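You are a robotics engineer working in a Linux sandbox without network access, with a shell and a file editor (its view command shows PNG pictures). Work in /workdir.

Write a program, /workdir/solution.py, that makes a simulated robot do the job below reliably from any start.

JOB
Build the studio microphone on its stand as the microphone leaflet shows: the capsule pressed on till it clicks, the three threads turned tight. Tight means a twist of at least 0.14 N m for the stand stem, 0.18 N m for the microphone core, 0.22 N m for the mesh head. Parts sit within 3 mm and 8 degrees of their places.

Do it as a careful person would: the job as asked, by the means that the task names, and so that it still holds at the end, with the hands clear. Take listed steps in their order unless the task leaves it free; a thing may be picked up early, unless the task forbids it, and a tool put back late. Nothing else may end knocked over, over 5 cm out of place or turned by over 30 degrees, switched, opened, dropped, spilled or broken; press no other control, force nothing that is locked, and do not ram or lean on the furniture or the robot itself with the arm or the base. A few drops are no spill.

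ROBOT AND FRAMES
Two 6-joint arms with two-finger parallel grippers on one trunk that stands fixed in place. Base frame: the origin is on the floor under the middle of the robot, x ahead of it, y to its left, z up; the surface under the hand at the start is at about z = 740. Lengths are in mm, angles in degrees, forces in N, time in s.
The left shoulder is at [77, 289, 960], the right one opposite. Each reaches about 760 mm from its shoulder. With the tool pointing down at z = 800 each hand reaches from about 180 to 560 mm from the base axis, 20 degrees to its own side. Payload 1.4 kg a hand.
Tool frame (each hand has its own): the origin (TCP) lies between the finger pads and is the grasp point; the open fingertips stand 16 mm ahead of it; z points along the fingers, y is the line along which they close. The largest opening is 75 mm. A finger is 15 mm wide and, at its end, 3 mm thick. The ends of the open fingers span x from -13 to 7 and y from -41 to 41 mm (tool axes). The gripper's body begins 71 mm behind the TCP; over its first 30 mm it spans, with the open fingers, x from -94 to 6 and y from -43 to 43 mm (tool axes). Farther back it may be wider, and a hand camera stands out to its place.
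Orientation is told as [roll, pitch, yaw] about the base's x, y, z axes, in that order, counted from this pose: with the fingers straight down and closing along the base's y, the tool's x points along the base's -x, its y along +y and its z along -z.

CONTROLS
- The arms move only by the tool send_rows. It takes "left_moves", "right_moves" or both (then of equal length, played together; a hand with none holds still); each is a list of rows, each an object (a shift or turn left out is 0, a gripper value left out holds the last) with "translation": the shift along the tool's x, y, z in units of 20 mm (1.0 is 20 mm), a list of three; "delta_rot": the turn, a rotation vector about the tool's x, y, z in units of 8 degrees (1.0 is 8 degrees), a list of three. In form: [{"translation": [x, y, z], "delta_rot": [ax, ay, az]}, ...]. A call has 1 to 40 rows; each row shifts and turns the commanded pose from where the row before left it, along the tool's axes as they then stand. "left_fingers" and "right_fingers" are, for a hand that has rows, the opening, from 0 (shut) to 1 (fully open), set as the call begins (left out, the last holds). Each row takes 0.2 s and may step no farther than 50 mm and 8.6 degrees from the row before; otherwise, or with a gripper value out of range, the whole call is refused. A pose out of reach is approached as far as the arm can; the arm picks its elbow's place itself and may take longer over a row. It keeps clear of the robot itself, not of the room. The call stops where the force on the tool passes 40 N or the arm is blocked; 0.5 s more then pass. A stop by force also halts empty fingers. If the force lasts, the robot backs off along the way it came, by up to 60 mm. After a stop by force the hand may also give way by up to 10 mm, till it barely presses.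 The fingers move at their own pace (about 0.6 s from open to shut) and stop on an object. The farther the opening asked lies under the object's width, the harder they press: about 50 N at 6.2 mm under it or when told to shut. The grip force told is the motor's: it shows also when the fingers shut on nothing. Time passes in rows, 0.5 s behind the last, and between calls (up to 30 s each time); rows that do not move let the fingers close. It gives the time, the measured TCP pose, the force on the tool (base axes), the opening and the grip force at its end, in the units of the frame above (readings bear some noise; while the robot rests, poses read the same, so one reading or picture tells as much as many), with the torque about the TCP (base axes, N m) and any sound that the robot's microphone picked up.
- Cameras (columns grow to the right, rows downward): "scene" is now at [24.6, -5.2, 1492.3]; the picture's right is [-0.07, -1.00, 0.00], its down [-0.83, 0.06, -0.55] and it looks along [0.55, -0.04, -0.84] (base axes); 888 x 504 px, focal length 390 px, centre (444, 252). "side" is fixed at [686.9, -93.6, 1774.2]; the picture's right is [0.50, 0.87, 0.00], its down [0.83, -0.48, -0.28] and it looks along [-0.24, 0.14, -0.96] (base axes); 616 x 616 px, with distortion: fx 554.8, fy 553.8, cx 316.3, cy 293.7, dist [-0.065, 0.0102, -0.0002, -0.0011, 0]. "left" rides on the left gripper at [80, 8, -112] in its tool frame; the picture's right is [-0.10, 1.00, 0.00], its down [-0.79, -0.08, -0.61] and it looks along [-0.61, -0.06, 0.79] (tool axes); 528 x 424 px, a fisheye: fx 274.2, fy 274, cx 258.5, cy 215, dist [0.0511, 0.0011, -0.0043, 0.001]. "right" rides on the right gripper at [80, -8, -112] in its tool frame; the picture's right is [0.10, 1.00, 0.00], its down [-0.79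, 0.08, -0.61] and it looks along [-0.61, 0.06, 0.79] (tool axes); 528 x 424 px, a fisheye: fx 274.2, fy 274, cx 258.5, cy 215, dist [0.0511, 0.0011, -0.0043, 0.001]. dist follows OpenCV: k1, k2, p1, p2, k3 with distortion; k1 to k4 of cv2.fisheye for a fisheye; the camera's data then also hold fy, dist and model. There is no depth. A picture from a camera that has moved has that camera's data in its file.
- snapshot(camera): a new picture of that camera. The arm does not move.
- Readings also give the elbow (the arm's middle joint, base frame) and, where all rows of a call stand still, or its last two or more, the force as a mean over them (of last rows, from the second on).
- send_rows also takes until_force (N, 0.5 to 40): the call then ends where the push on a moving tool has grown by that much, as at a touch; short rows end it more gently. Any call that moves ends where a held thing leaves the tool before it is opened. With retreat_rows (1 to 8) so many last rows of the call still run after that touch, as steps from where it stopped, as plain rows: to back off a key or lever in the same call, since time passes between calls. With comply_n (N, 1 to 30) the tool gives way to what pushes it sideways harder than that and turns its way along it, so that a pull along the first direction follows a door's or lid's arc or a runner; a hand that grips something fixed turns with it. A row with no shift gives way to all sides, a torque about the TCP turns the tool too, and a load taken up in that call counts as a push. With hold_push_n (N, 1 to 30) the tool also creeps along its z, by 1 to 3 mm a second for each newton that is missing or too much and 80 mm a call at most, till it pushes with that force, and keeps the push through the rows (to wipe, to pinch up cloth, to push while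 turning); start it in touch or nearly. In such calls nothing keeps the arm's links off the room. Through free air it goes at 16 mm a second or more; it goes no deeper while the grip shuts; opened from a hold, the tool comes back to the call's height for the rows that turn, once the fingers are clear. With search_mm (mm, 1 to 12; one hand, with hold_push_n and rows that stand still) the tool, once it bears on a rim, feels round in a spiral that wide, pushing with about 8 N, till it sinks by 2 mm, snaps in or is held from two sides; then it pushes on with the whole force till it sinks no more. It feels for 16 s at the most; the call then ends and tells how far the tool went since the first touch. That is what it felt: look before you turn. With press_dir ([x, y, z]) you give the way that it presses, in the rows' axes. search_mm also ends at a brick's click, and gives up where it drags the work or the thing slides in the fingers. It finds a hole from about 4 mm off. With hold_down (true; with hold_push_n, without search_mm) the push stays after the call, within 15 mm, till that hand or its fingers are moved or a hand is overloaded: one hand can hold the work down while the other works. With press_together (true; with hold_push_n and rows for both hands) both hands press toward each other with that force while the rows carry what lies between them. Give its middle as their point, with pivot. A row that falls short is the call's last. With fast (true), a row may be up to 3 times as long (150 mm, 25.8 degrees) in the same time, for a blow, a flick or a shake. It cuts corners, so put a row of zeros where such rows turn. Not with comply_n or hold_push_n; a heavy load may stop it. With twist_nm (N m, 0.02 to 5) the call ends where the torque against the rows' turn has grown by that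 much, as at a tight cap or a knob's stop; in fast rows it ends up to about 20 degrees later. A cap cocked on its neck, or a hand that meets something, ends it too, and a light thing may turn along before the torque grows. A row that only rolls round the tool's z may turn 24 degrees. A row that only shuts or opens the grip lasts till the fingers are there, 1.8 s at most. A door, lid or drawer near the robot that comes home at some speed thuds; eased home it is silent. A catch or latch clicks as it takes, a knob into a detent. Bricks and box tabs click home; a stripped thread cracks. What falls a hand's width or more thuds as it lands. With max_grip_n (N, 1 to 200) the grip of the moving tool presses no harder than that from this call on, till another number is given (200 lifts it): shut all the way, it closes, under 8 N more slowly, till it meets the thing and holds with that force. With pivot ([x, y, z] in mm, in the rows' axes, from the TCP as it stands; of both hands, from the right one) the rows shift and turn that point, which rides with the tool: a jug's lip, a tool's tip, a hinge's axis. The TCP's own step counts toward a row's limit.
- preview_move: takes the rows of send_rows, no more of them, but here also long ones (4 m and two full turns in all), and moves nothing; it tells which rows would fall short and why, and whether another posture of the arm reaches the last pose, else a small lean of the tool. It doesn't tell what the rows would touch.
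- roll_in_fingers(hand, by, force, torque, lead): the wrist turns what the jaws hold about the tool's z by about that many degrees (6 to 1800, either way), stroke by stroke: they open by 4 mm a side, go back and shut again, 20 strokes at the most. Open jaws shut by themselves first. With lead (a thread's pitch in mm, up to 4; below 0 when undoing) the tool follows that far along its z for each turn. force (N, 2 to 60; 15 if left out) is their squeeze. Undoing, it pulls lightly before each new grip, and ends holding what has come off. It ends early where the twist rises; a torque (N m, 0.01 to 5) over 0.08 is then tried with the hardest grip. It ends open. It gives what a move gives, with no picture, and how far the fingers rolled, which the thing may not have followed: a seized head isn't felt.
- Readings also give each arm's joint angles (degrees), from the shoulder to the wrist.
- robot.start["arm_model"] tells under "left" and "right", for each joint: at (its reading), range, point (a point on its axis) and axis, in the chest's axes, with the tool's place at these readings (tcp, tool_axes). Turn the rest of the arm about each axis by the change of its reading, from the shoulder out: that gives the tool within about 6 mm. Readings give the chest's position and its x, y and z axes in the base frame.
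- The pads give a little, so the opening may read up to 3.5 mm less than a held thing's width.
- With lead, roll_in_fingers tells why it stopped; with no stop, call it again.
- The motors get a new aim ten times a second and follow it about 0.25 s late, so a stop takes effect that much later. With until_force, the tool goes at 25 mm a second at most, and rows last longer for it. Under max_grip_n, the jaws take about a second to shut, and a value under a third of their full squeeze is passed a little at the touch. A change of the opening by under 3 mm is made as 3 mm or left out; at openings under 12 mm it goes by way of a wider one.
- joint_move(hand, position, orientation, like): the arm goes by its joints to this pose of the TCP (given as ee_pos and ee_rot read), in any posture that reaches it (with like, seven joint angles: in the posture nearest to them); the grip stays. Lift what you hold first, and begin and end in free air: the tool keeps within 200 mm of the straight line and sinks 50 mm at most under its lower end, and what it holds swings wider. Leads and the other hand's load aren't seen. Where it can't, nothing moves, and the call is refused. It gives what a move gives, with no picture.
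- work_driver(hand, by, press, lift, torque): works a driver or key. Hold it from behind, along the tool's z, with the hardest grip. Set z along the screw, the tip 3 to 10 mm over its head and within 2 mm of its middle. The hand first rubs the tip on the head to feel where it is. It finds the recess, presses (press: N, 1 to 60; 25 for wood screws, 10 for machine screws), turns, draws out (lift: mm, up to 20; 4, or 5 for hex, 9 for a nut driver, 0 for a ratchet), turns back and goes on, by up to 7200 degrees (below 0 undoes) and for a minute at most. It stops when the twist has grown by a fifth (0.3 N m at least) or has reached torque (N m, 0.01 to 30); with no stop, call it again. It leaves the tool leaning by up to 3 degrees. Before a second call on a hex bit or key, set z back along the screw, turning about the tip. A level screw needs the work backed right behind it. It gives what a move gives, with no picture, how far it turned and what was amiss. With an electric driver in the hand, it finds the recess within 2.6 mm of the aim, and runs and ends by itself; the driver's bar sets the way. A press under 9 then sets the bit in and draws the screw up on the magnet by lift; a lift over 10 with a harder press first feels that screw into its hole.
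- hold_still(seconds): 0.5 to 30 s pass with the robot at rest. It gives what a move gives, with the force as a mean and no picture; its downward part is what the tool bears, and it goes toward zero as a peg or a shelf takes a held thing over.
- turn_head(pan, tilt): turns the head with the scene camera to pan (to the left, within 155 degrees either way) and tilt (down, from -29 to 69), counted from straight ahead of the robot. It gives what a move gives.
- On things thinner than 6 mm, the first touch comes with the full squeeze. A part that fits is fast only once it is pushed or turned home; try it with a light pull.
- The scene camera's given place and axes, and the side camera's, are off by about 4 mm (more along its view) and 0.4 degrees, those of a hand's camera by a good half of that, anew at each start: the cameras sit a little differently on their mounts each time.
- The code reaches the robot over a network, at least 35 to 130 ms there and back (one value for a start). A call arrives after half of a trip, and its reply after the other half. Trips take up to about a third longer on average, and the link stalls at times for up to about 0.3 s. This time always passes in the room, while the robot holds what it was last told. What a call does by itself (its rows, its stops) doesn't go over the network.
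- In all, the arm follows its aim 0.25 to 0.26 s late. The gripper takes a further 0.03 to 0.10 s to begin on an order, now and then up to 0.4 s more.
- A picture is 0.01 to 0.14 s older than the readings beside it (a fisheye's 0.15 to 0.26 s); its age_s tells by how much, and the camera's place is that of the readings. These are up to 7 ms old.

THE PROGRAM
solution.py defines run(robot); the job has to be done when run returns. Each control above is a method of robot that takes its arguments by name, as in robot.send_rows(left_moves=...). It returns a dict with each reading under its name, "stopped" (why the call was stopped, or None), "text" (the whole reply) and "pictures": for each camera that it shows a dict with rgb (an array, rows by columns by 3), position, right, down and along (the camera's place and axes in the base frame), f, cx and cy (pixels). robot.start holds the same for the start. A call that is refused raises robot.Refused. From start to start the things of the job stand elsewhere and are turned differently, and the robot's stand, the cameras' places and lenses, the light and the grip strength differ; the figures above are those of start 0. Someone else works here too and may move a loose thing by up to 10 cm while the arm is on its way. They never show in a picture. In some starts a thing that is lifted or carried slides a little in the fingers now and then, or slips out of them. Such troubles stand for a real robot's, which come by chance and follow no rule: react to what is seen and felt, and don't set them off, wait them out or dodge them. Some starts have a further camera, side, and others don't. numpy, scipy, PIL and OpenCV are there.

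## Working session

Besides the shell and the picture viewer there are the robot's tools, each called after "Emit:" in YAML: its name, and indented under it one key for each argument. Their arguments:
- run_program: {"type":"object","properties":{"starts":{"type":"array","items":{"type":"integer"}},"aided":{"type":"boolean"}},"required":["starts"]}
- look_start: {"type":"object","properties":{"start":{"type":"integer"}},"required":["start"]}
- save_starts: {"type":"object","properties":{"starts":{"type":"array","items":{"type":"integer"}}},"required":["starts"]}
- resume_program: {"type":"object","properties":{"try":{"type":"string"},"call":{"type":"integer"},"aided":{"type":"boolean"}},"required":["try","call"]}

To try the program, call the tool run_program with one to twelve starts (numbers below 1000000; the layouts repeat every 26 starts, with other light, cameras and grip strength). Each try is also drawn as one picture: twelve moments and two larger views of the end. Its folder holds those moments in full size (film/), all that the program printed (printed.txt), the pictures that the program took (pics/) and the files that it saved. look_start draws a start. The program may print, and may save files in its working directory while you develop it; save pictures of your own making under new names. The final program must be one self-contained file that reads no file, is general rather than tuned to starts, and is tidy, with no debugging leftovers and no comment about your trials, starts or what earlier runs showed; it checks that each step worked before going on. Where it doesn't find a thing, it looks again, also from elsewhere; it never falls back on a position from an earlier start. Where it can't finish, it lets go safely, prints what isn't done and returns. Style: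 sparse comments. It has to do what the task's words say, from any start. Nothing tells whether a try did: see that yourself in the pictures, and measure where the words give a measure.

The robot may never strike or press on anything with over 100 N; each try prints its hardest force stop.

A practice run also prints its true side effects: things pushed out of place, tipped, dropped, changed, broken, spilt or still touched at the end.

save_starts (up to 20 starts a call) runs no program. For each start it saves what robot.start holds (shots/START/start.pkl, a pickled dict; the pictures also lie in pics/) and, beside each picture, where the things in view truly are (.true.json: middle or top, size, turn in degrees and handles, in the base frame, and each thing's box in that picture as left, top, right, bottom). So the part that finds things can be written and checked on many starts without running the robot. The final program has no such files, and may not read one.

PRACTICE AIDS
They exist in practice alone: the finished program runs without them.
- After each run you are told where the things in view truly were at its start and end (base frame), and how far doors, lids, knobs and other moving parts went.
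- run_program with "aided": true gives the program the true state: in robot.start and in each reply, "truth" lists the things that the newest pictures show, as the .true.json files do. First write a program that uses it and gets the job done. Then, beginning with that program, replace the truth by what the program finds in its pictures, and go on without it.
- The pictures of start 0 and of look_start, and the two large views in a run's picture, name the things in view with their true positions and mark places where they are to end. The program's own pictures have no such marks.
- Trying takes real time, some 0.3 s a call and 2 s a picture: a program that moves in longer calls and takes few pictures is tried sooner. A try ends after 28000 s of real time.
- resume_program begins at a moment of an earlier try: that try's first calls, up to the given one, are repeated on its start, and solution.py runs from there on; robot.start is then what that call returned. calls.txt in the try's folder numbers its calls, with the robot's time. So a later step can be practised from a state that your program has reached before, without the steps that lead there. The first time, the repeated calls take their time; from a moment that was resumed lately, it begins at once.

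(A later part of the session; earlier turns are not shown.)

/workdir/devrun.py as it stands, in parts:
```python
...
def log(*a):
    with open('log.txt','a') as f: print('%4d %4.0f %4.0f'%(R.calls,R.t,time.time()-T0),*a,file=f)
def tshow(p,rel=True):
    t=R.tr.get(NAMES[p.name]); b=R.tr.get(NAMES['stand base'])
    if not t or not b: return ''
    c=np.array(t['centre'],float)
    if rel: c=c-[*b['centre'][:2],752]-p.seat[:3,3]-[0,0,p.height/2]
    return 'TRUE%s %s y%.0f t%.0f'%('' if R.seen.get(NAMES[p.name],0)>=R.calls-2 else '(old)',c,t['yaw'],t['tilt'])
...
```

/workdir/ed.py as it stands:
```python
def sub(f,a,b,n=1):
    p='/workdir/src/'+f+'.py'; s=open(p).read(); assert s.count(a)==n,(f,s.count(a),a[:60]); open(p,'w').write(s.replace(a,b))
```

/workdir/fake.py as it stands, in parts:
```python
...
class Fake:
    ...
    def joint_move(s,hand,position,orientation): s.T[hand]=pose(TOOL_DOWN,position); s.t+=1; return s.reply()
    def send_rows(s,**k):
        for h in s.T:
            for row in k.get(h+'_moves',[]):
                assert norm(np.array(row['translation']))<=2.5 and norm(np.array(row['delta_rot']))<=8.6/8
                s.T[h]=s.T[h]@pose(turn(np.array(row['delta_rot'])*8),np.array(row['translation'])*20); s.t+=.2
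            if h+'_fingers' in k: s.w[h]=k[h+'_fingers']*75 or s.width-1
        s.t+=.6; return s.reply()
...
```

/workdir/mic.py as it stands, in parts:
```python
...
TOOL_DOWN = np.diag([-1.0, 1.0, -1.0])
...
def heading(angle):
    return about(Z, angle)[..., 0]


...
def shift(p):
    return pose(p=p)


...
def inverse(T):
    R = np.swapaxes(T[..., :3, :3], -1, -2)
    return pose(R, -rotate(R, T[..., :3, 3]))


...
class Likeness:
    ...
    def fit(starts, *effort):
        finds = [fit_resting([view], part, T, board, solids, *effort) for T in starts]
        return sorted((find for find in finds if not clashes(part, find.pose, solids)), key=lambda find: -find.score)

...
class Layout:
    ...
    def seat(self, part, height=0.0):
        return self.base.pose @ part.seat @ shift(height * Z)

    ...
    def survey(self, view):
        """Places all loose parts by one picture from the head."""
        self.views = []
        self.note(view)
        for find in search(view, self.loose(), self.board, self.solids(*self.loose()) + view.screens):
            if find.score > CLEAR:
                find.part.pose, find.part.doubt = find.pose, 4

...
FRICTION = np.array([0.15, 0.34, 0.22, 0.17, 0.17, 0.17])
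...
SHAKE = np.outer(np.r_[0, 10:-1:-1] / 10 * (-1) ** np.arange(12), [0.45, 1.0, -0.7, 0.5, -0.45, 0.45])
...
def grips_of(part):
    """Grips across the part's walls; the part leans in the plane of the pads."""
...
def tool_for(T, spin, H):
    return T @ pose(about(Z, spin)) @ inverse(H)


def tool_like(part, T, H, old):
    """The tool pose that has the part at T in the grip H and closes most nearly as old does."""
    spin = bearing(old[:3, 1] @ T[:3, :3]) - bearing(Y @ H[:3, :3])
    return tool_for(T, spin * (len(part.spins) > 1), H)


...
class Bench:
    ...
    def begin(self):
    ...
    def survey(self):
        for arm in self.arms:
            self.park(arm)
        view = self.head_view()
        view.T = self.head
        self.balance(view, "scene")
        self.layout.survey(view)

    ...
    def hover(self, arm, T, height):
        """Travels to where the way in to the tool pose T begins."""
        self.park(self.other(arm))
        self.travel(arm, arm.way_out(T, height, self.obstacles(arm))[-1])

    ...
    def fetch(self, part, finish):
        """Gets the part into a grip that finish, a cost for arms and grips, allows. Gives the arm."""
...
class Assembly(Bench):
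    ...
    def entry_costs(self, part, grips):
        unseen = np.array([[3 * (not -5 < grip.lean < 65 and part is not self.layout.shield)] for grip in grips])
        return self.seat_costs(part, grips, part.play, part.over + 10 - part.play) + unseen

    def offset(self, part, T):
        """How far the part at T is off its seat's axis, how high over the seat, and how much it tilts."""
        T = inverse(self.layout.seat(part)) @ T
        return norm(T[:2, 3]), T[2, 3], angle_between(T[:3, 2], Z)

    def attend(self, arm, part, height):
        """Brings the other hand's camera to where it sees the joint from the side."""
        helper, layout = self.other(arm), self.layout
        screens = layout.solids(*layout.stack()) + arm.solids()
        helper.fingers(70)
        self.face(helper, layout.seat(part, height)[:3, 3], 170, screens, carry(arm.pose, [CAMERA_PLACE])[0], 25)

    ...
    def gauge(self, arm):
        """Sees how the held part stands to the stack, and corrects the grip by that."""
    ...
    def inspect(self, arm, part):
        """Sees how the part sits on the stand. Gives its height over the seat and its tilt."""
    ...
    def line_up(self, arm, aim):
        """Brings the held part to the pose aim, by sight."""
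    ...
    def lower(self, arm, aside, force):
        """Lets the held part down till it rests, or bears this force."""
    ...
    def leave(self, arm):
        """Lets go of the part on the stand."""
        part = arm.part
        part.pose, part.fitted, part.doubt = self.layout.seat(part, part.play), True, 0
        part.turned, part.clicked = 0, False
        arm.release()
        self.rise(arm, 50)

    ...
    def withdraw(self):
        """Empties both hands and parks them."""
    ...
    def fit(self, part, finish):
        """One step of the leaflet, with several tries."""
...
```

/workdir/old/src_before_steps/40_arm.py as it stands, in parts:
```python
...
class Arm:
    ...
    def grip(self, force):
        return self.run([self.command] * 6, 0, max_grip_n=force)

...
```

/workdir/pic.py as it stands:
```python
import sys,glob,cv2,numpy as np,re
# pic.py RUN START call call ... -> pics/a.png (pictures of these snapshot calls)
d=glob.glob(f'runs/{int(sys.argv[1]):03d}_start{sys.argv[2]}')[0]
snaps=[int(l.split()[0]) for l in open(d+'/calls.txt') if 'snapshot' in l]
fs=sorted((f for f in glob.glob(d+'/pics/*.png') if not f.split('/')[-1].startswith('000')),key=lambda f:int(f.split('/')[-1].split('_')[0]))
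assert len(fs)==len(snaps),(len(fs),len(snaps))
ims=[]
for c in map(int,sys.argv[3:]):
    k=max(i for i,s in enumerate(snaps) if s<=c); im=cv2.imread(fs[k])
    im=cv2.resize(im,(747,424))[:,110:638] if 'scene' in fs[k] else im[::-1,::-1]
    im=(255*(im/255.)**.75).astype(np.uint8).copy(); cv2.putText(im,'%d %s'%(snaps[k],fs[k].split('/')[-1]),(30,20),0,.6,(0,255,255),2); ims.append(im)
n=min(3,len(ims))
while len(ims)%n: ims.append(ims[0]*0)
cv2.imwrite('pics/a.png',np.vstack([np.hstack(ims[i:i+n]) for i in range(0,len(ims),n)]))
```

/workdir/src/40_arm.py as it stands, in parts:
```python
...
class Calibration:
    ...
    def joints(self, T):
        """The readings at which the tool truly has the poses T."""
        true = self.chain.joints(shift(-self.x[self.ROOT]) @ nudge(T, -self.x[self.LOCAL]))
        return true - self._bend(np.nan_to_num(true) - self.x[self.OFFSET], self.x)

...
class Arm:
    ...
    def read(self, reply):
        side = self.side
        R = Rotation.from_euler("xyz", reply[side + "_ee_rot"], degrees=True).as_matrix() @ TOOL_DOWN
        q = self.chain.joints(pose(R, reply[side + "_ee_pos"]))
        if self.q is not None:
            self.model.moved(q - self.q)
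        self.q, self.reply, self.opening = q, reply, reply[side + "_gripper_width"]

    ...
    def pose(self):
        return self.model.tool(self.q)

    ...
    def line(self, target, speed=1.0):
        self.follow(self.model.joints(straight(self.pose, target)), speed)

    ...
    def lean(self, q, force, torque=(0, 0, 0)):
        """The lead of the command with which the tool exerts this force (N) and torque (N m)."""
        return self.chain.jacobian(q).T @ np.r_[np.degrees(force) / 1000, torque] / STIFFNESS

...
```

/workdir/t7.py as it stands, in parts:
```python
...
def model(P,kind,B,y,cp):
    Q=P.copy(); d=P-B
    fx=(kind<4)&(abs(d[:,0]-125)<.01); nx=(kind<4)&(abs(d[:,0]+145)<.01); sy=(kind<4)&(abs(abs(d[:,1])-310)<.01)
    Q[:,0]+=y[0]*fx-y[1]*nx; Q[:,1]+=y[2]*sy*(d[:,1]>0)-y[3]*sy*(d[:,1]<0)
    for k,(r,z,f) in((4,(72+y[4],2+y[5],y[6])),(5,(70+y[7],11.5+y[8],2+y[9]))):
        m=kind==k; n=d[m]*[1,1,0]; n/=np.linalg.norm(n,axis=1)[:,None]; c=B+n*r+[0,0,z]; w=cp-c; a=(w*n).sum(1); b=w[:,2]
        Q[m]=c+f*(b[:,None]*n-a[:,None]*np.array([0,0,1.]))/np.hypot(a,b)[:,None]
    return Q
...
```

```bash
cd /workdir; cat > exp.py <<'E'
import devrun
from devrun import *
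SPIRAL=np.vstack([np.zeros(3),0.42*np.sqrt(np.arange(1,10))[:,None]*heading(137.5*np.arange(1,10))])
class Exp(Assembly):
    def h(s,arm): return s.offset(arm.part,arm.held_pose)[1]
    def rel(s,arm): return (inverse(s.layout.seat(arm.part))@arm.held_pose)[:3,3]
    def jq(s,arm,asides,hs):
        part=arm.part; S=s.layout.seat(part); T=tool_like(part,S,arm.grip.H,arm.pose)
        return arm.model.joints(shift(asides+np.outer(hs,Z))@T)
    def dip(s,arm,aside,amp):
        part=arm.part; r=s.rel(arm); top=part.entry+4
        hs=np.r_[np.linspace(r[2],top,4)[1:],top,top,np.linspace(top,part.entry-6,11)]
        asides=np.vstack([np.tile(r*[1,1,0],(3,1)),np.tile(aside,(13,1))])
        q=s.jq(arm,asides,hs); sign=(-1)**np.arange(len(q))
        if amp: rows=q+arm.lead+np.outer(sign*amp,SHAKE[1])
        else: rows=q+arm.lead+np.clip(np.diff(np.vstack([arm.q,q]),axis=0)*3,-FRICTION,FRICTION)
        arm.run(np.vstack([rows,q[-1]+arm.lead]))
    def shove(s,arm,force,amp=1):
        r=s.rel(arm); q=s.jq(arm,r[None]*[.5,.5,0],[r[2]-2])[0]
        arm.run(q+arm.lead+arm.lean(q,-force*Z)+amp*SHAKE)
    def resync(s,arm):
        r=arm.reply; arm.read(s.robot.joint_move(hand=arm.side,position=list(r[arm.side+'_ee_pos']),orientation=list(r[arm.side+'_ee_rot'])))
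        R=Rotation.from_euler("xyz",r[arm.side+"_ee_rot"],degrees=True).as_matrix()@TOOL_DOWN
        arm.command=arm.chain.joints(pose(R,r[arm.side+'_ee_pos'])); arm.lead*=0
    def trials(s,part,variants,n):
        layout=s.layout; rng=np.random.default_rng(1)
        arm=s.fetch(part,s.entry_costs(part,grips_of(part)).min(-1))
        spin=part.spins[s.entry_costs(part,[arm.grip])[s.arms.index(arm),0].argmin()]
        s.hover(arm,tool_for(layout.seat(part,part.over+8),spin,arm.grip.H),10); s.attend(arm,part,part.entry)
        for k in range(n):
            for v in variants:
                s.line_up(arm,layout.seat(part,part.entry+4)); out=[]; t0=devrun.R.t
                if v=='search':
                    r=s.robot.send_rows(**{arm.side+'_moves':[{}]*2},hold_push_n=4,search_mm=3,press_dir=(-arm.pose[2,:3]).tolist())
                    arm.read(r); arm.command=arm.q.copy(); out.append(s.rel(arm)); out.append(r['text'][-330:].replace('\n',' ') if k==0 else r['stopped'])
                else:
                    for aside in SPIRAL[:8]:
                        s.dip(arm,aside,v); out.append(s.rel(arm))
                        if s.h(arm)<part.entry-3: break
                        s.shove(arm,3 if part.height<15 else 6); out.append('s'); out.append(s.rel(arm))
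                        if s.h(arm)<part.entry-3.5: break
                t1=devrun.R.t; s.gauge(arm)
                log('TRIAL',part.name.split()[-1],v,'t %.0f'%(t1-t0),'w %.1f'%arm.opening,*out,'| seen',s.rel(arm),tshow(part))
                r=s.rel(arm); hs=np.linspace(r[2],part.entry+14,8)[1:]
                arm.run(s.jq(arm,r[None]*[1,1,0],hs)+arm.lead+np.outer((-1)**np.arange(7)*.4,SHAKE[1]))
                if v=='search': s.resync(arm)
                arm.line(shift(rng.normal(size=3)*[4,4,0])@arm.pose,.4)
        s.line_up(arm,layout.seat(part,part.entry+4))
        for aside in SPIRAL:
            s.dip(arm,aside,.5)
            if s.h(arm)<part.entry-3: break
        s.lower(arm,np.zeros(3),4.5); s.leave(arm); s.inspect(arm,part)
    def build(s,done):
        s.begin(); P=s.layout.parts
        s.fit(P[0],s.screw); s.survey(); P[1].squeeze=20
        for part,var,n in ((P[1],(0,.45,.7,'search'),4),(P[-1],(0,.45,.7,'search'),3)):
            try: s.trials(part,var,n)
            except Trouble: s.withdraw()
            s.survey()
def run(robot):
    mic.Assembly=Exp; devrun.run(robot)
E
cat devsol.py; echo "import sys; sys.path.insert(0,'/workdir')
from exp import run" > solution.py; python3 -c "import solution"
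```

```text
import sys
sys.path.insert(0,'/workdir')
from devrun import run
```

Emit:
run_program:
  starts: [3,0,13,19]
  aided: true

```text
start 3: the program ran to its end; ended at 958 s after 429 calls; force stops 2, the hardest at 45 N; side effects: mic board is still touched; mic shield is still touched; picture: runs/039_start3/film.png
truly, at the start (base frame, mm): rubber damper middle [518.0, 292.0, 757.0], turned 176.0 degrees; microphone sleeve middle [408.0, 30.0, 776.0], turned -56.0 degrees; trim ring middle [411.0, -249.0, 756.0], turned 107.0 degrees; pop shield middle [592.0, -210.0, 852.0], turned -90.0 degrees; stand stem middle [499.0, 363.0, 752.0], turned 108.0 degrees; microphone core middle [421.0, 284.0, 772.0], turned -14.0 degrees; microphone capsule middle [439.0, -88.0, 762.0], turned -124.0 degrees; mesh head middle [704.0, -128.0, 762.0], turned 93.0 degrees; microphone stand base middle [530.0, 30.0, 768.0], turned -90.0 degrees; microphone work board middle [520.0, 30.0, 754.0], turned -90.0 degrees; folded orange t-shirt middle [513.0, -410.0, 771.0], turned -89.0 degrees; folded orange t-shirt middle [523.0, -406.0, 750.0], turned -91.0 degrees
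truly, at the end (base frame, mm): rubber damper middle [334.0, 422.0, 756.0], turned -85.0 degrees; microphone sleeve middle [408.0, 30.0, 776.0], turned -56.0 degrees; trim ring middle [411.0, -249.0, 756.0], turned 107.0 degrees; pop shield middle [293.0, -459.0, 1023.0], turned -90.0 degrees; stand stem middle [532.0, 28.0, 805.0], turned 99.0 degrees; microphone core middle [421.0, 284.0, 772.0], turned -14.0 degrees; microphone capsule middle [439.0, -88.0, 762.0], turned -124.0 degrees; mesh head middle [704.0, -128.0, 762.0], turned 93.0 degrees; microphone work board middle [520.0, 30.0, 754.0], turned -90.0 degrees; microphone stand base middle [532.0, 28.0, 768.0], turned -90.0 degrees; folded orange t-shirt middle [513.0, -410.0, 771.0], turned -89.0 degrees; folded orange t-shirt middle [523.0, -406.0, 750.0], turned -91.0 degrees; earplug case middle [530.0, -695.0, 749.0], turned -2.0 degrees
kages/numpy/_core/_methods.py", line 47, in _amin
    return umr_minimum(a, axis, None, out, keepdims, initial, where)
ValueError: zero-size array to reduction operation minimum which has no identity

calls 429 sim 958 real 1172

start 0: the program ran to its end; ended at 805 s after 373 calls; force stops 0; side effects: mic damper is still touched; picture: runs/039_start0/film.png
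truly, at the start (base frame, mm): rubber damper middle [342.0, 180.0, 757.0], turned 69.0 degrees; microphone sleeve middle [645.0, 147.0, 762.0], turned 88.0 degrees; trim ring middle [329.0, -147.0, 754.0], turned -128.0 degrees; pop shield middle [542.0, -310.0, 852.0], turned -90.0 degrees; stand stem middle [342.0, 46.0, 764.0], turned -54.0 degrees; microphone core middle [639.0, 381.0, 760.0], turned 52.0 degrees; microphone capsule middle [602.0, -185.0, 762.0], turned 67.0 degrees; mesh head middle [401.0, -216.0, 775.0], turned 12.0 degrees; microphone stand base middle [480.0, -70.0, 768.0], turned -90.0 degrees; microphone work board middle [470.0, -70.0, 754.0], turned -90.0 degrees; folded orange t-shirt middle [463.0, -510.0, 771.0], turned -89.0 degrees; folded orange t-shirt middle [473.0, -506.0, 750.0], turned -91.0 degrees
truly, at the end (base frame, mm): rubber damper middle [275.0, -447.0, 988.0], turned -12.0 degrees; microphone sleeve middle [645.0, 147.0, 762.0], turned 88.0 degrees; trim ring middle [328.0, -147.0, 754.0], turned -130.0 degrees; pop shield middle [543.0, -310.0, 852.0], turned -90.0 degrees; stand stem middle [481.0, -68.0, 805.0], turned 120.0 degrees; microphone core middle [639.0, 381.0, 760.0], turned 52.0 degrees; microphone capsule middle [602.0, -185.0, 762.0], turned 67.0 degrees; mesh head middle [401.0, -216.0, 775.0], turned 12.0 degrees; folded orange t-shirt middle [463.0, -510.0, 771.0], turned -89.0 degrees; folded orange t-shirt middle [473.0, -506.0, 750.0], turned -91.0 degrees; yellow block middle [515.0, 658.0, 752.0], turned -86.0 degrees; red block middle [593.0, 658.0, 765.0], turned -95.0 degrees
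The microphone is built.
calls 373 sim 805 real 964

start 13: the program ran to its end; ended at 1066 s after 463 calls; force stops 0; side effects: mic damper is still touched; picture: runs/039_start13/film.png
truly, at the start (base frame, mm): rubber damper middle [561.0, 11.0, 754.0], turned -52.0 degrees; microphone sleeve middle [303.0, 139.0, 776.0], turned -100.0 degrees; trim ring middle [402.0, -357.0, 756.0], turned -7.0 degrees; pop shield middle [492.0, -360.0, 852.0], turned -90.0 degrees; stand stem middle [532.0, 119.0, 764.0], turned -143.0 degrees; microphone core middle [445.0, 84.0, 772.0], turned -74.0 degrees; microphone capsule middle [554.0, -88.0, 762.0], turned 124.0 degrees; mesh head middle [602.0, -307.0, 762.0], turned 89.0 degrees; folded orange t-shirt middle [413.0, -560.0, 771.0], turned -89.0 degrees; folded orange t-shirt middle [423.0, -556.0, 750.0], turned -91.0 degrees; yellow block middle [465.0, 608.0, 752.0], turned -86.0 degrees; red block middle [543.0, 608.0, 765.0], turned -95.0 degrees; teal block middle [621.0, 608.0, 777.0], turned -87.0 degrees
truly, at the end (base frame, mm): rubber damper middle [276.0, -443.0, 988.0], turned -81.0 degrees; microphone sleeve middle [303.0, 139.0, 776.0], turned -100.0 degrees; trim ring middle [402.0, -357.0, 756.0], turned -7.0 degrees; pop shield middle [493.0, -360.0, 852.0], turned -90.0 degrees; stand stem middle [426.0, -122.0, 805.0], turned -165.0 degrees; microphone core middle [445.0, 85.0, 772.0], turned -74.0 degrees; microphone capsule middle [554.0, -88.0, 762.0], turned 124.0 degrees; mesh head middle [602.0, -307.0, 762.0], turned 89.0 degrees; folded orange t-shirt middle [413.0, -560.0, 771.0], turned -89.0 degrees; folded orange t-shirt middle [423.0, -556.0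, 750.0], turned -91.0 degrees; yellow block middle [465.0, 608.0, 752.0], turned -86.0 degrees; red block middle [543.0, 608.0, 765.0], turned -95.0 degrees; microphone stand base middle [426.0, -122.0, 768.0], turned -90.0 degrees; microphone work board middle [420.0, -120.0, 754.0], turned -90.0 degrees; teal block middle [621.0, 608.0, 777.0], turned -87.0 degrees
The microphone is built.
calls 463 sim 1066 real 1190

start 19: the program ran to its end; ended at 923 s after 404 calls; force stops 1, the hardest at 40 N; side effects: mic damper on the floor; mic shield is still touched; picture: runs/039_start19/film.png
truly, at the start (base frame, mm): rubber damper middle [478.0, 218.0, 757.0], turned -146.0 degrees; microphone sleeve middle [677.0, 163.0, 776.0], turned -26.0 degrees; trim ring middle [440.0, -260.0, 756.0], turned 136.0 degrees; pop shield middle [642.0, -310.0, 852.0], turned -90.0 degrees; stand stem middle [450.0, 142.0, 764.0], turned 90.0 degrees; microphone core middle [533.0, 122.0, 772.0], turned -60.0 degrees; microphone capsule middle [562.0, -237.0, 762.0], turned 15.0 degrees; mesh head middle [693.0, -56.0, 775.0], turned 80.0 degrees; folded orange t-shirt middle [563.0, -510.0, 771.0], turned -89.0 degrees; folded orange t-shirt middle [573.0, -506.0, 750.0], turned -91.0 degrees
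truly, at the end (base frame, mm): rubber damper middle [241.0, 449.0, 5.0], turned -137.0 degrees; microphone sleeve middle [677.0, 163.0, 776.0], turned -26.0 degrees; trim ring middle [440.0, -260.0, 756.0], turned 136.0 degrees; pop shield middle [527.0, -69.0, 923.0], turned -90.0 degrees; stand stem middle [577.0, -69.0, 805.0], turned -139.0 degrees; microphone core middle [533.0, 122.0, 772.0], turned -60.0 degrees; microphone capsule middle [562.0, -237.0, 762.0], turned 15.0 degrees; mesh head middle [693.0, -56.0, 775.0], turned 80.0 degrees; microphone stand base middle [577.0, -69.0, 768.0], turned -89.0 degrees; microphone work board middle [570.0, -70.0, 754.0], turned -90.0 degrees
kages/numpy/_core/_methods.py", line 47, in _amin
    return umr_minimum(a, axis, None, out, keepdims, initial, where)
ValueError: zero-size array to reduction operation minimum which has no identity

calls 404 sim 923 real 1131
```

```bash
cd /workdir; for s in 3 0 13 19; do echo "== $s"; grep -E "TRIAL|withdraw|!!|plan|Error|took" runs/039_start$s/log.txt | sed 's/  */ /g; s/\[ /[/g' | cut -d' ' -f2,3,5- | cut -c1-520 ; done
```

```text
== 3
19 45 plan stand stem left lean 95 w 24 [34.5 0. 9.6] cost 0.2 spin 185 (array([409.1, 98.4, 764. ]), array([0.7, 0.7, 0. ]))
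27 70 took stand stem w 22.7 lean 95.1 [35.3 0. 15.2] F 26.8
38 90 plan stand stem left lean 60 w 24 [16.7 0. 19.3] cost 0.1 spin 180 None
43 103 took stand stem w 23.0 lean 60.1 [16.9 0. 19.5] F 26.3
197 410 plan rubber damper left lean 25 w 34 [6. 0. 18.7] cost 1.4 spin 0 None
204 427 took rubber damper w 31.3 lean 24.7 [4.8 -0. 18.6] F 15.6
219 458 TRIAL damper 0 t 7 w 32.8 [0.2 -0. 17.5] s [-0.9 -0.4 8.9] | seen [-0.5 0.4 7.3] TRUE [0. 0. 8.] y146 t2
236 493 TRIAL damper 0.45 t 7 w 32.8 [1.2 0.5 20.8] s [-0.1 0.8 8.3] | seen [-0.4 0.9 7.3] TRUE [0. 1. 7.] y146 t1
252 528 TRIAL damper 0.7 t 21 w 32.8 [0.3 0.8 20.9] s [-0. 1.1 20.5] [0.2 1.5 21.1] s [0. 2.5 20.6] [0.7 -0.3 20.7] s [-0. 1.1 10.7] | seen [-0.5 0.3 10.4] TRUE [0. 0. 10.] y147 t1
264 564 TRIAL damper search t 19 w 32.8 [1.8 0.5 0.1] 3, 27.4, 0.0, 91.1, 30.0, 68.2, -28.0] right_elbow: [189.0, -242.0, 1194.0] left joints allow a turn about the tool's z of: [30.0, -120.0] the left tool went since the first touch: [0.0, 0.0, -0.4] chest position: [0.0, 0.1, 960.2] chest axes: [[1.0, 0.0, 0.0001], [0.0, 1.0, 0.0], [-0.0001, 0.0, 1.0]] head pan, tilt: [0.1, 58.0] | seen [0.3 -0.7 1.5] TRUE [0. 0. 0.] y147 t1
295 647 TRIAL damper 0 t 57 w 32.8 [0.2 0. 20.6] s [-0.2 0.2 20.4] [0.8 0.7 21. ] s [0.4 0.8 20.3] [0.5 0.8 20.5] s [0.5 1.4 20.2] [0.8 2.1 20.5] s [1. 2.9 20.6] [-0. 2.6 20.9] s [-0.3 3. 20.4] [1. 1.5 20.6] s [1. 2. 20.4] [-1.1 3.4 20.7] s [-1.4 3.5 20.3] [-0.3 2.3 20.7] s [-1.2 2.7 20.1] | seen [-1.2 2.3 21.1] TRUE [-1. 2. 20.] y147 t2
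323 716 TRIAL damper 0.45 t 32 w 32.8 [1.2 -0.4 21. ] s [0.9 -0.3 20.6] [0. 0.3 20.4] s [-0.2 0.5 20. ] [1.1 -0.1 20.7] s [0.8 -0. 20.4] [1. 0. 20.8] s [0.7 0.3 20.4] [0.6 0.9 16.7] | seen [-0.7 -0.7 16.6] TRUE [-1. 0. 16.] y148 t1
341 756 TRIAL damper 0.7 t 11 w 32.8 [1.2 -0.4 20.9] s [1.3 0.6 20.5] [0.4 1.3 13.8] | seen [-0.8 -0.8 14.2] TRUE [-1. 0. 13.] y148 t1
355 790 !! None stopped in row 2 (left hand): it sank and bears again, or is held from two sides; the commanded pose is now the measured one
357 790 TRIAL damper search t 5 w 32.8 [0.8 1.4 1.4] stopped in row 2 (left hand): it sank and bears again, or is held from two sides; the commanded pose is now the measured one | seen [-0.5 -0.6 1.1] TRUE [0. 0. 1.] y148 t2
378 838 TRIAL damper 0 t 21 w 32.0 [0.7 0.9 20.9] s [0.6 1.1 20.1] [0.7 1. 20.6] s [0.7 1.7 20.2] [0.9 0.1 20. ] s [-0.9 0.4 10.7] | seen [-0.8 0.3 10.2] TRUE [-1. 0. 10.] y138 t1
394 870 withdraw s.trials(part,var,n) | ~~~~~~~~^^^^^^^^^^^^ | File "/workdir/exp.py", line 32, in trials | s.line_up(arm,layout.seat(part,part.entry+4)); out=[]; t0=devrun.R.t | ~~~~~~~~~^^^^^^^^^^^^^^^^^^^^^^^^^^^^^^^^^^^^ | File "/workdir/mic.py", line 1923, in line_up | raise Trouble("the %s can't be lined up in this grip" % arm.part.name) | mic.Trouble: the rubber damper can't be lined up in this grip | 
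403 891 !! None stopped in row 3 (left hand): the force on the tool passed its limit at 45 N (the readings are from after the stop); the commanded pose is now the measured one
410 910 plan pop shield right lean 60 w 14 [70.4 0. 50.3] cost 0.2 spin 0 None
419 932 took pop shield w 13.3 lean 60.0 [69.8 0. 50.7] F 26.4
422 941 !! thud None
422 941 withdraw ~~~~~~~~~~~~~~^^^^ | File "/workdir/mic.py", line 1322, in fingers | self.run([self.command] * (2 + int(abs(opening - self.opening) / 15)), opening) | ~~~~~~~~^^^^^^^^^^^^^^^^^^^^^^^^^^^^^^^^^^^^^^^^^^^^^^^^^^^^^^^^^^^^^^^^^^^^^^^ | File "/workdir/mic.py", line 1258, in run | raise Trouble("the %s slipped in the fingers" % self.part.name) | mic.Trouble: the rubber damper slipped in the fingers | 
428 955 !! None stopped in row 7 (left hand): the force on the tool passed its limit at 44 N (the readings are from after the stop); the commanded pose is now the measured one
except Trouble:
File "/workdir/mic.py", 2090, in withdraw
zero-size array reduction operation minimum which has no identity
== 0
19 45 plan stand stem left lean 60 w 24 [27.1 0. 25.3] cost 0.0 spin 185 None
26 63 took stand stem w 22.8 lean 60.1 [27.5 -0. 25.8] F 28.9
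159 330 plan rubber damper right lean 25 w 34 [5.2 0. 16.8] cost 1.0 spin 80 None
169 357 took rubber damper w 30.7 lean 25.4 [7.1 0. 17.4] F 16.3
185 392 TRIAL damper 0 t 7 w 32.3 [0.4 0.3 20.6] s [-0.6 -0.8 12.2] | seen [-0.3 -0.1 12.5] TRUE [0. 0. 11.] y19 t2
195 406 TRIAL damper 0.45 t 6 w 32.3 [0.3 0.6 16.4] | seen [0. 0.4 16.7] TRUE [0. 1. 16.] y19 t2
210 435 TRIAL damper 0.7 t 4 w 32.3 [0.8 -1. 14.7] | seen [0.6 0.3 15.1] TRUE [1. 0. 14.] y18 t1
221 466 TRIAL damper search t 19 w 32.3 [1.8 2.6 20.8] , 32.9, 0.0, 93.8, 22.2, 88.8, 1.6] right_elbow: [202.9, -221.0, 1182.1] right joints allow a turn about the tool's z of: [120.0, -120.0] the right tool went since the first touch: [0.5, 0.2, 0.3] chest position: [-0.1, 0.2, 960.1] chest axes: [[1.0, 0.0, 0.0001], [0.0, 1.0, 0.0], [-0.0001, 0.0, 1.0]] head pan, tilt: [0.0, 57.9] | seen [3. 2. 22.1] TRUE [3. 2. 21.] y17 t5
234 488 TRIAL damper 0 t 6 w 32.3 [0. 0.3 15.6] | seen [0. 0.4 16.1] TRUE [0. 1. 15.] y18 t1
249 517 TRIAL damper 0.45 t 7 w 32.3 [0.7 0.5 20.9] s [-1.3 -0.1 12.5] | seen [-0.1 -0.4 12.7] TRUE [0. 0. 11.] y17 t1
263 544 TRIAL damper 0.7 t 4 w 32.3 [-0.4 -0.4 14. ] | seen [-0. -0.4 14.2] TRUE [0. 0. 13.] y17 t1
276 576 !! None stopped in row 2 (right hand): it sank and bears again, or is held from two sides; the commanded pose is now the measured one
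278 576 TRIAL damper search t 8 w 32.3 [0.5 -0.7 1.4] stopped in row 2 (right hand): it sank and bears again, or is held from two sides; the commanded pose is now the measured one | seen [0.3 0.6 1.8] TRUE [0. 1. 0.] y17 t1
308 656 TRIAL damper 0 t 57 w 32.3 [0.5 0.8 20.6] s [0.2 0.3 20.1] [-0.8 0.6 20.3] s [-1.2 0.5 19.9] [-0.6 0.6 20.4] s [-1.5 0.8 19.9] [-0.6 1.4 20.5] s [-0.9 0.7 19.8] [-2. 0.2 20.1] s [-2.3 0.1 19.6] [-0.7 0.4 19.9] s [-1.1 -0.1 19.5] [-1.4 0.6 19.8] s [-1.5 -0. 19.5] [-2.1 0.1 19.9] s [-2.6 -0.4 19.1] | seen [-2. 2.1 21.4] TRUE [-3. 1. 20.] y17 t1
333 720 TRIAL damper 0.45 t 36 w 32.0 [0.2 -0.2 20.8] s [-0.2 -0.9 20.4] [0.4 0.5 20.9] s [-1.1 -0.3 20.3] [-0.9 0.4 20.7] s [-2.6 -0.6 20.1] [0.3 0.5 20.9] s [-1.6 -1.1 19.7] [-1.3 -0.8 19.7] s [-1.7 -1.2 16.4] | seen [-0.5 -0.3 17.5] TRUE [-1. -1. 17.] y18 t2
350 756 withdraw r/mic.py", line 1926, in line_up | arm.settle(T, 0.6, tip=arm.grip.H) | ~~~~~~~~~~^^^^^^^^^^^^^^^^^^^^^^^^ | File "/workdir/mic.py", line 1305, in settle | self.run(self.model.joints(target) + self.lead + SHAKE) | ~~~~~~~~^^^^^^^^^^^^^^^^^^^^^^^^^^^^^^^^^^^^^^^^^^^^^^^ | File "/workdir/mic.py", line 1238, in run | raise Trouble("a pose is out of reach") | mic.Trouble: a pose is out of reach | 
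361 783 plan pop shield right lean 60 w 14 [70.4 0. 50.3] cost 0.2 spin 0 None
362 784 withdraw ght, self.obstacles(arm))[-1]) | ~~~~~~~~~~~^^^^^^^^^^^^^^^^^^^^^^^^^^^^^^^^^^^^^^^^^^^^^^^^^^^^^^ | File "/workdir/mic.py", line 1723, in travel | arm.follow(arm.route(goal, self.obstacles(arm))) | ~~~~~~~~~^^^^^^^^^^^^^^^^^^^^^^^^^^^ | File "/workdir/mic.py", line 1428, in route | raise Trouble("the %s hand has no free way" % self.side) | mic.Trouble: the right hand has no free way | 
368 794 withdraw 
== 13
19 43 plan stand stem left lean -75 w 24 [-30.3 0. 17.8] cost 0.0 spin 0 (array([351.1, -60.8, 764. ]), array([-0.7, 0.7, 0. ]))
27 71 took stand stem w 22.8 lean -75.3 [-32. 0. 15.9] F 26.8
38 91 plan stand stem right lean 60 w 24 [16.7 0. 19.3] cost 0.1 spin 180 None
72 178 plan stand stem left lean -85 w 24 [-2.2 0. 13.5] cost 0.9 spin 20 (array([351.1, -60.8, 764. ]), array([-0.7, 0.7, 0. ]))
80 208 took stand stem w 22.8 lean -85.0 [-2.4 0. 14. ] F 26.8
94 238 plan stand stem right lean 60 w 24 [27.1 0. 25.3] cost 0.0 spin 180 None
99 250 took stand stem w 22.5 lean 60.0 [27.7 0. 25.8] F 26.4
222 498 plan rubber damper right lean 60 w 34 [6.3 0. 13.3] cost 0.8 spin 205 None
231 521 took rubber damper w 30.9 lean 60.1 [6.9 -0. 13.4] F 16.6
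247 556 TRIAL damper 0 t 4 w 32.4 [-0. 1. 14.2] | seen [0.2 0.5 14.1] TRUE [0. 0. 13.] y-40 t2
258 572 TRIAL damper 0.45 t 4 w 32.4 [0.6 -0.4 15.3] | seen [0.2 0.7 15. ] TRUE [0. 0. 14.] y-41 t2
273 600 TRIAL damper 0.7 t 4 w 32.4 [-0.1 -0.4 13.9] | seen [-0.3 0.4 13.7] TRUE [0. 0. 13.] y-42 t2
288 643 TRIAL damper search t 18 w 32.4 [6.4 1.5 19.8] , 0.0, 154.1, -63.7, 85.9, -0.3] right_elbow: [155.1, -256.1, 1209.9] right joints allow a turn about the tool's z of: [120.0, -120.0] the right tool went since the first touch: [-2.4, -2.3, -1.0] chest position: [-0.1, 0.2, 960.1] chest axes: [[1.0, 0.0, 0.0002], [0.0, 1.0, 0.0], [-0.0002, 0.0, 1.0]] head pan, tilt: [0.1, 58.1] | seen [6.6 2.1 21.3] TRUE [6. 2. 21.] y-41 t3
304 673 TRIAL damper 0 t 4 w 32.4 [-0.3 0.4 14.5] | seen [-0.4 -0.3 14.8] TRUE [0. 0. 14.] y-42 t7
334 753 TRIAL damper 0.45 t 56 w 32.1 [1.8 2.2 19.2] s [0.3 2.2 18.5] [1.8 3.2 19.5] s [0.6 3.7 18.7] [1. 4.2 19.2] s [1.3 3.2 18.5] [1.8 3.5 19.5] s [0.4 3.5 19.1] [1.1 2.9 19.6] s [-0.1 3.4 19. ] [1.7 1.7 19.5] s [1.5 1.5 18.7] [4.1 2.7 20.7] s [1.6 2.6 19.7] [0.8 2.9 20.6] s [0.2 2.2 19.8] | seen [1. 2.5 20.6] TRUE [1. 3. 20.] y-41 t6
362 828 TRIAL damper 0.7 t 58 w 32.1 [2. 0.3 19.5] s [1.3 0.2 18.7] [2.4 0.8 19.3] s [1.4 1. 18.5] [2.5 0.4 19.7] s [1.7 -0.3 18.8] [3.2 -0.2 19.8] s [0.9 -0.8 18.9] [2.1 0.2 19.5] s [1. -0.2 18.9] [2.5 1.3 19.3] s [1.5 0.9 18.4] [3.4 0.1 19.5] s [2.5 -0.2 18.6] [1.7 -1.3 19.7] s [1. -1.7 18.8] | seen [2.1 -2.3 19.2] TRUE [15. 7. 19.] y-40 t5
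378 876 TRIAL damper search t 20 w 32.1 [8.1 3.2 -2.9] None | seen [22.4 7.3 1.7] TRUE [21. 9. 2.] y-40 t5
399 915 TRIAL damper 0 t 7 w 32.1 [1.5 1.4 20. ] s [-1.8 -1.3 14.5] | seen [-1.3 -0.9 17.4] TRUE [-1. 0. 15.] y-40 t8
433 1004 TRIAL damper 0.45 t 56 w 32.1 [-5.9 -2.4 22.8] s [-13.3 -4.9 23.3] [-7.3 -1.9 22.6] s [-15.3 -4. 23.2] [-7.1 -2.2 22.3] s [-15.4 -4.9 22.8] [-6.6 -1.2 23.4] s [-16.5 -4.3 22.8] [-7.9 -1.2 23.1] s [-17.8 -4.5 22.9] [-6.4 -2.4 23.1] s [-17.6 -5.8 21.8] [-7.4 -0.5 23.2] s [-19.3 -4.7 21.5] [-8.6 -1.7 24.2] s [-20.6 -5.5 21.7] | seen [-22.4 -7.8 22.4] TRUE [-15. -8. 22.] y-20 t7
440 1017 withdraw ~~~~~~~~~~^^^^^^^^^^^^^^^^^^^^^^^^ | File "/workdir/mic.py", line 1305, in settle | self.run(self.model.joints(target) + self.lead + SHAKE) | ~~~~~~~~^^^^^^^^^^^^^^^^^^^^^^^^^^^^^^^^^^^^^^^^^^^^^^^ | File "/workdir/mic.py", line 1256, in run | raise Trouble("the %s hand was stopped: %s" % (self.side, self.reply["stopped"] or "out of reach")) | mic.Trouble: the right hand was stopped: out of reach | 
451 1044 plan pop shield right lean 60 w 14 [70.4 0. 50.3] cost 0.2 spin 0 None
452 1046 withdraw ght, self.obstacles(arm))[-1]) | ~~~~~~~~~~~^^^^^^^^^^^^^^^^^^^^^^^^^^^^^^^^^^^^^^^^^^^^^^^^^^^^^^ | File "/workdir/mic.py", line 1723, in travel | arm.follow(arm.route(goal, self.obstacles(arm))) | ~~~~~~~~~^^^^^^^^^^^^^^^^^^^^^^^^^^^ | File "/workdir/mic.py", line 1428, in route | raise Trouble("the %s hand has no free way" % self.side) | mic.Trouble: the right hand has no free way | 
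458 1056 withdraw 
== 19
19 44 plan stand stem left lean -75 w 24 [-30.3 0. 17.8] cost 0.0 spin 0 (array([508.5, -20. , 764. ]), array([-0.7, 0.7, 0. ]))
25 63 took stand stem w 22.7 lean -74.8 [-31.1 0. 17.1] F 29.8
36 82 plan stand stem right lean 60 w 24 [27.1 0. 25.3] cost 0.0 spin 180 None
45 106 took stand stem w 22.7 lean 60.0 [26.3 0. 26.7] F 30.0
196 411 plan rubber damper left lean 50 w 34 [8.5 0. 17.3] cost 1.6 spin 350 None
203 430 took rubber damper w 30.4 lean 50.3 [8.8 0. 17.4] F 16.2
233 511 TRIAL damper 0 t 56 w 30.4 [0.8 -2.4 20.7] s [0.6 -1.8 19.2] [0.8 -2.6 20.5] s [0.8 -2.1 19.3] [1.9 -3.3 20.7] s [1.3 -3.1 19.7] [2.4 -3.9 20.9] s [2.2 -2.7 19. ] [2.1 -2.7 20.6] s [2. -2.2 19.4] [4.4 -4.9 20.9] s [3.6 -4.1 19.4] [3.2 -4.1 20.7] s [2.9 -3.8 19.2] [4.1 -4.6 21.1] s [3.6 -4.5 19.1] | seen [4. -4.9 21.4] TRUE [4. -5. 20.] y-169 t1
249 544 TRIAL damper 0.45 t 5 w 32.0 [0.4 -0. 16.2] | seen [0.4 0.5 15.2] TRUE [0. 0. 15.] y-169 t2
283 631 TRIAL damper 0.7 t 49 w 32.0 [1. -2.8 21.7] s [0.9 -1.4 19.7] [0.5 -0.9 21.4] s [0.5 -0.3 19.9] [2.5 -2.2 21.1] s [2.1 -1.1 19.6] [2.1 -0.7 21. ] s [1.7 -0.3 19.6] [3.2 0.4 20.8] s [2.6 1.1 19.5] [5.1 -0.6 21.1] s [3.7 -1. 20.1] [0.5 0.2 20.2] s [-1.5 1.4 11.4] | seen [-0.7 0.7 13. ] TRUE [-1. 1. 12.] y-168 t1
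307 692 TRIAL damper search t 18 w 32.0 [3.5 -2.1 18. ] 23.1, 0.0, 106.1, 12.3, 50.9, -41.0] right_elbow: [182.9, -287.0, 1203.2] left joints allow a turn about the tool's z of: [120.0, -110.0] the left tool went since the first touch: [0.3, 0.1, -2.5] chest position: [0.1, -0.1, 960.1] chest axes: [[1.0, 0.0, 0.0001], [0.0, 1.0, 0.0], [-0.0001, 0.0, 1.0]] head pan, tilt: [0.0, 58.0] | seen [1.6 -1.5 21. ] TRUE [2. -1. 20.] y-168 t2
321 716 TRIAL damper 0 t 6 w 32.0 [-0.2 0.9 15.3] | seen [-0.5 0.6 15.4] TRUE [0. 1. 15.] y-168 t2
338 753 TRIAL damper 0.45 t 11 w 32.0 [1.7 -1.9 20.7] s [1.5 -0.9 19.2] [-0.1 0.5 14.8] | seen [-0.9 -0.4 14.3] TRUE [0. -1. 14.] y-168 t1
364 821 TRIAL damper 0.7 t 42 w 32.0 [0.8 -1.8 19.7] s [0.5 -0.3 18.5] [1.4 -1.1 20.6] s [1. -0. 18.6] [2.2 -2. 20.4] s [1.4 -1.1 18.7] [1.7 -1.5 20.1] s [1.7 -0.3 18.7] [1.3 -1.8 20.7] s [0.2 -0.6 19.3] [1.5 -0.1 20.7] s [-1.2 1.7 11.8] | seen [-0.7 0.6 13.1] TRUE [-1. 1. 12.] y-166 t1
376 856 !! None stopped in row 2 (left hand): it sank and bears again, or is held from two sides; the commanded pose is now the measured one
378 856 TRIAL damper search t 12 w 32.0 [23.7 -14.7 -0.3] stopped in row 2 (left hand): it sank and bears again, or is held from two sides; the commanded pose is now the measured one | seen [18.9 -12.5 -3.1] TRUE [21. -14. -4.] y-161 t31
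379 859 !! None stopped in row 5 (left hand): the force on the tool passed its limit at 40 N (the readings are from after the stop); the commanded pose is now the measured one
379 859 withdraw ^^^^^^^^^^^^^^^^^^^^^^^^^^^^^^^^^^^^^^^^^^^^^^^^^^^^^^^^^^^^^^^ | File "/workdir/mic.py", line 1256, in run | raise Trouble("the %s hand was stopped: %s" % (self.side, self.reply["stopped"] or "out of reach")) | mic.Trouble: the left hand was stopped: stopped in row 5 (left hand): the force on the tool passed its limit at 40 N (the readings are from after the stop); the commanded pose is now the measured one | 
390 887 plan pop shield right lean 70 w 14 [77.2 0. 39.4] cost 0.2 spin 0 None
399 910 took pop shield w 13.1 lean 70.0 [77.5 0. 38.6] F 30.1
402 918 !! thud None
402 918 withdraw ~~~~~~~~~~~~~~^^^^ | File "/workdir/mic.py", line 1322, in fingers | self.run([self.command] * (2 + int(abs(opening - self.opening) / 15)), opening) | ~~~~~~~~^^^^^^^^^^^^^^^^^^^^^^^^^^^^^^^^^^^^^^^^^^^^^^^^^^^^^^^^^^^^^^^^^^^^^^^ | File "/workdir/mic.py", line 1258, in run | raise Trouble("the %s slipped in the fingers" % self.part.name) | mic.Trouble: the rubber damper slipped in the fingers | 
except Trouble:
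File "/workdir/mic.py", 2090, in withdraw
zero-size array reduction operation minimum which has no identity
```

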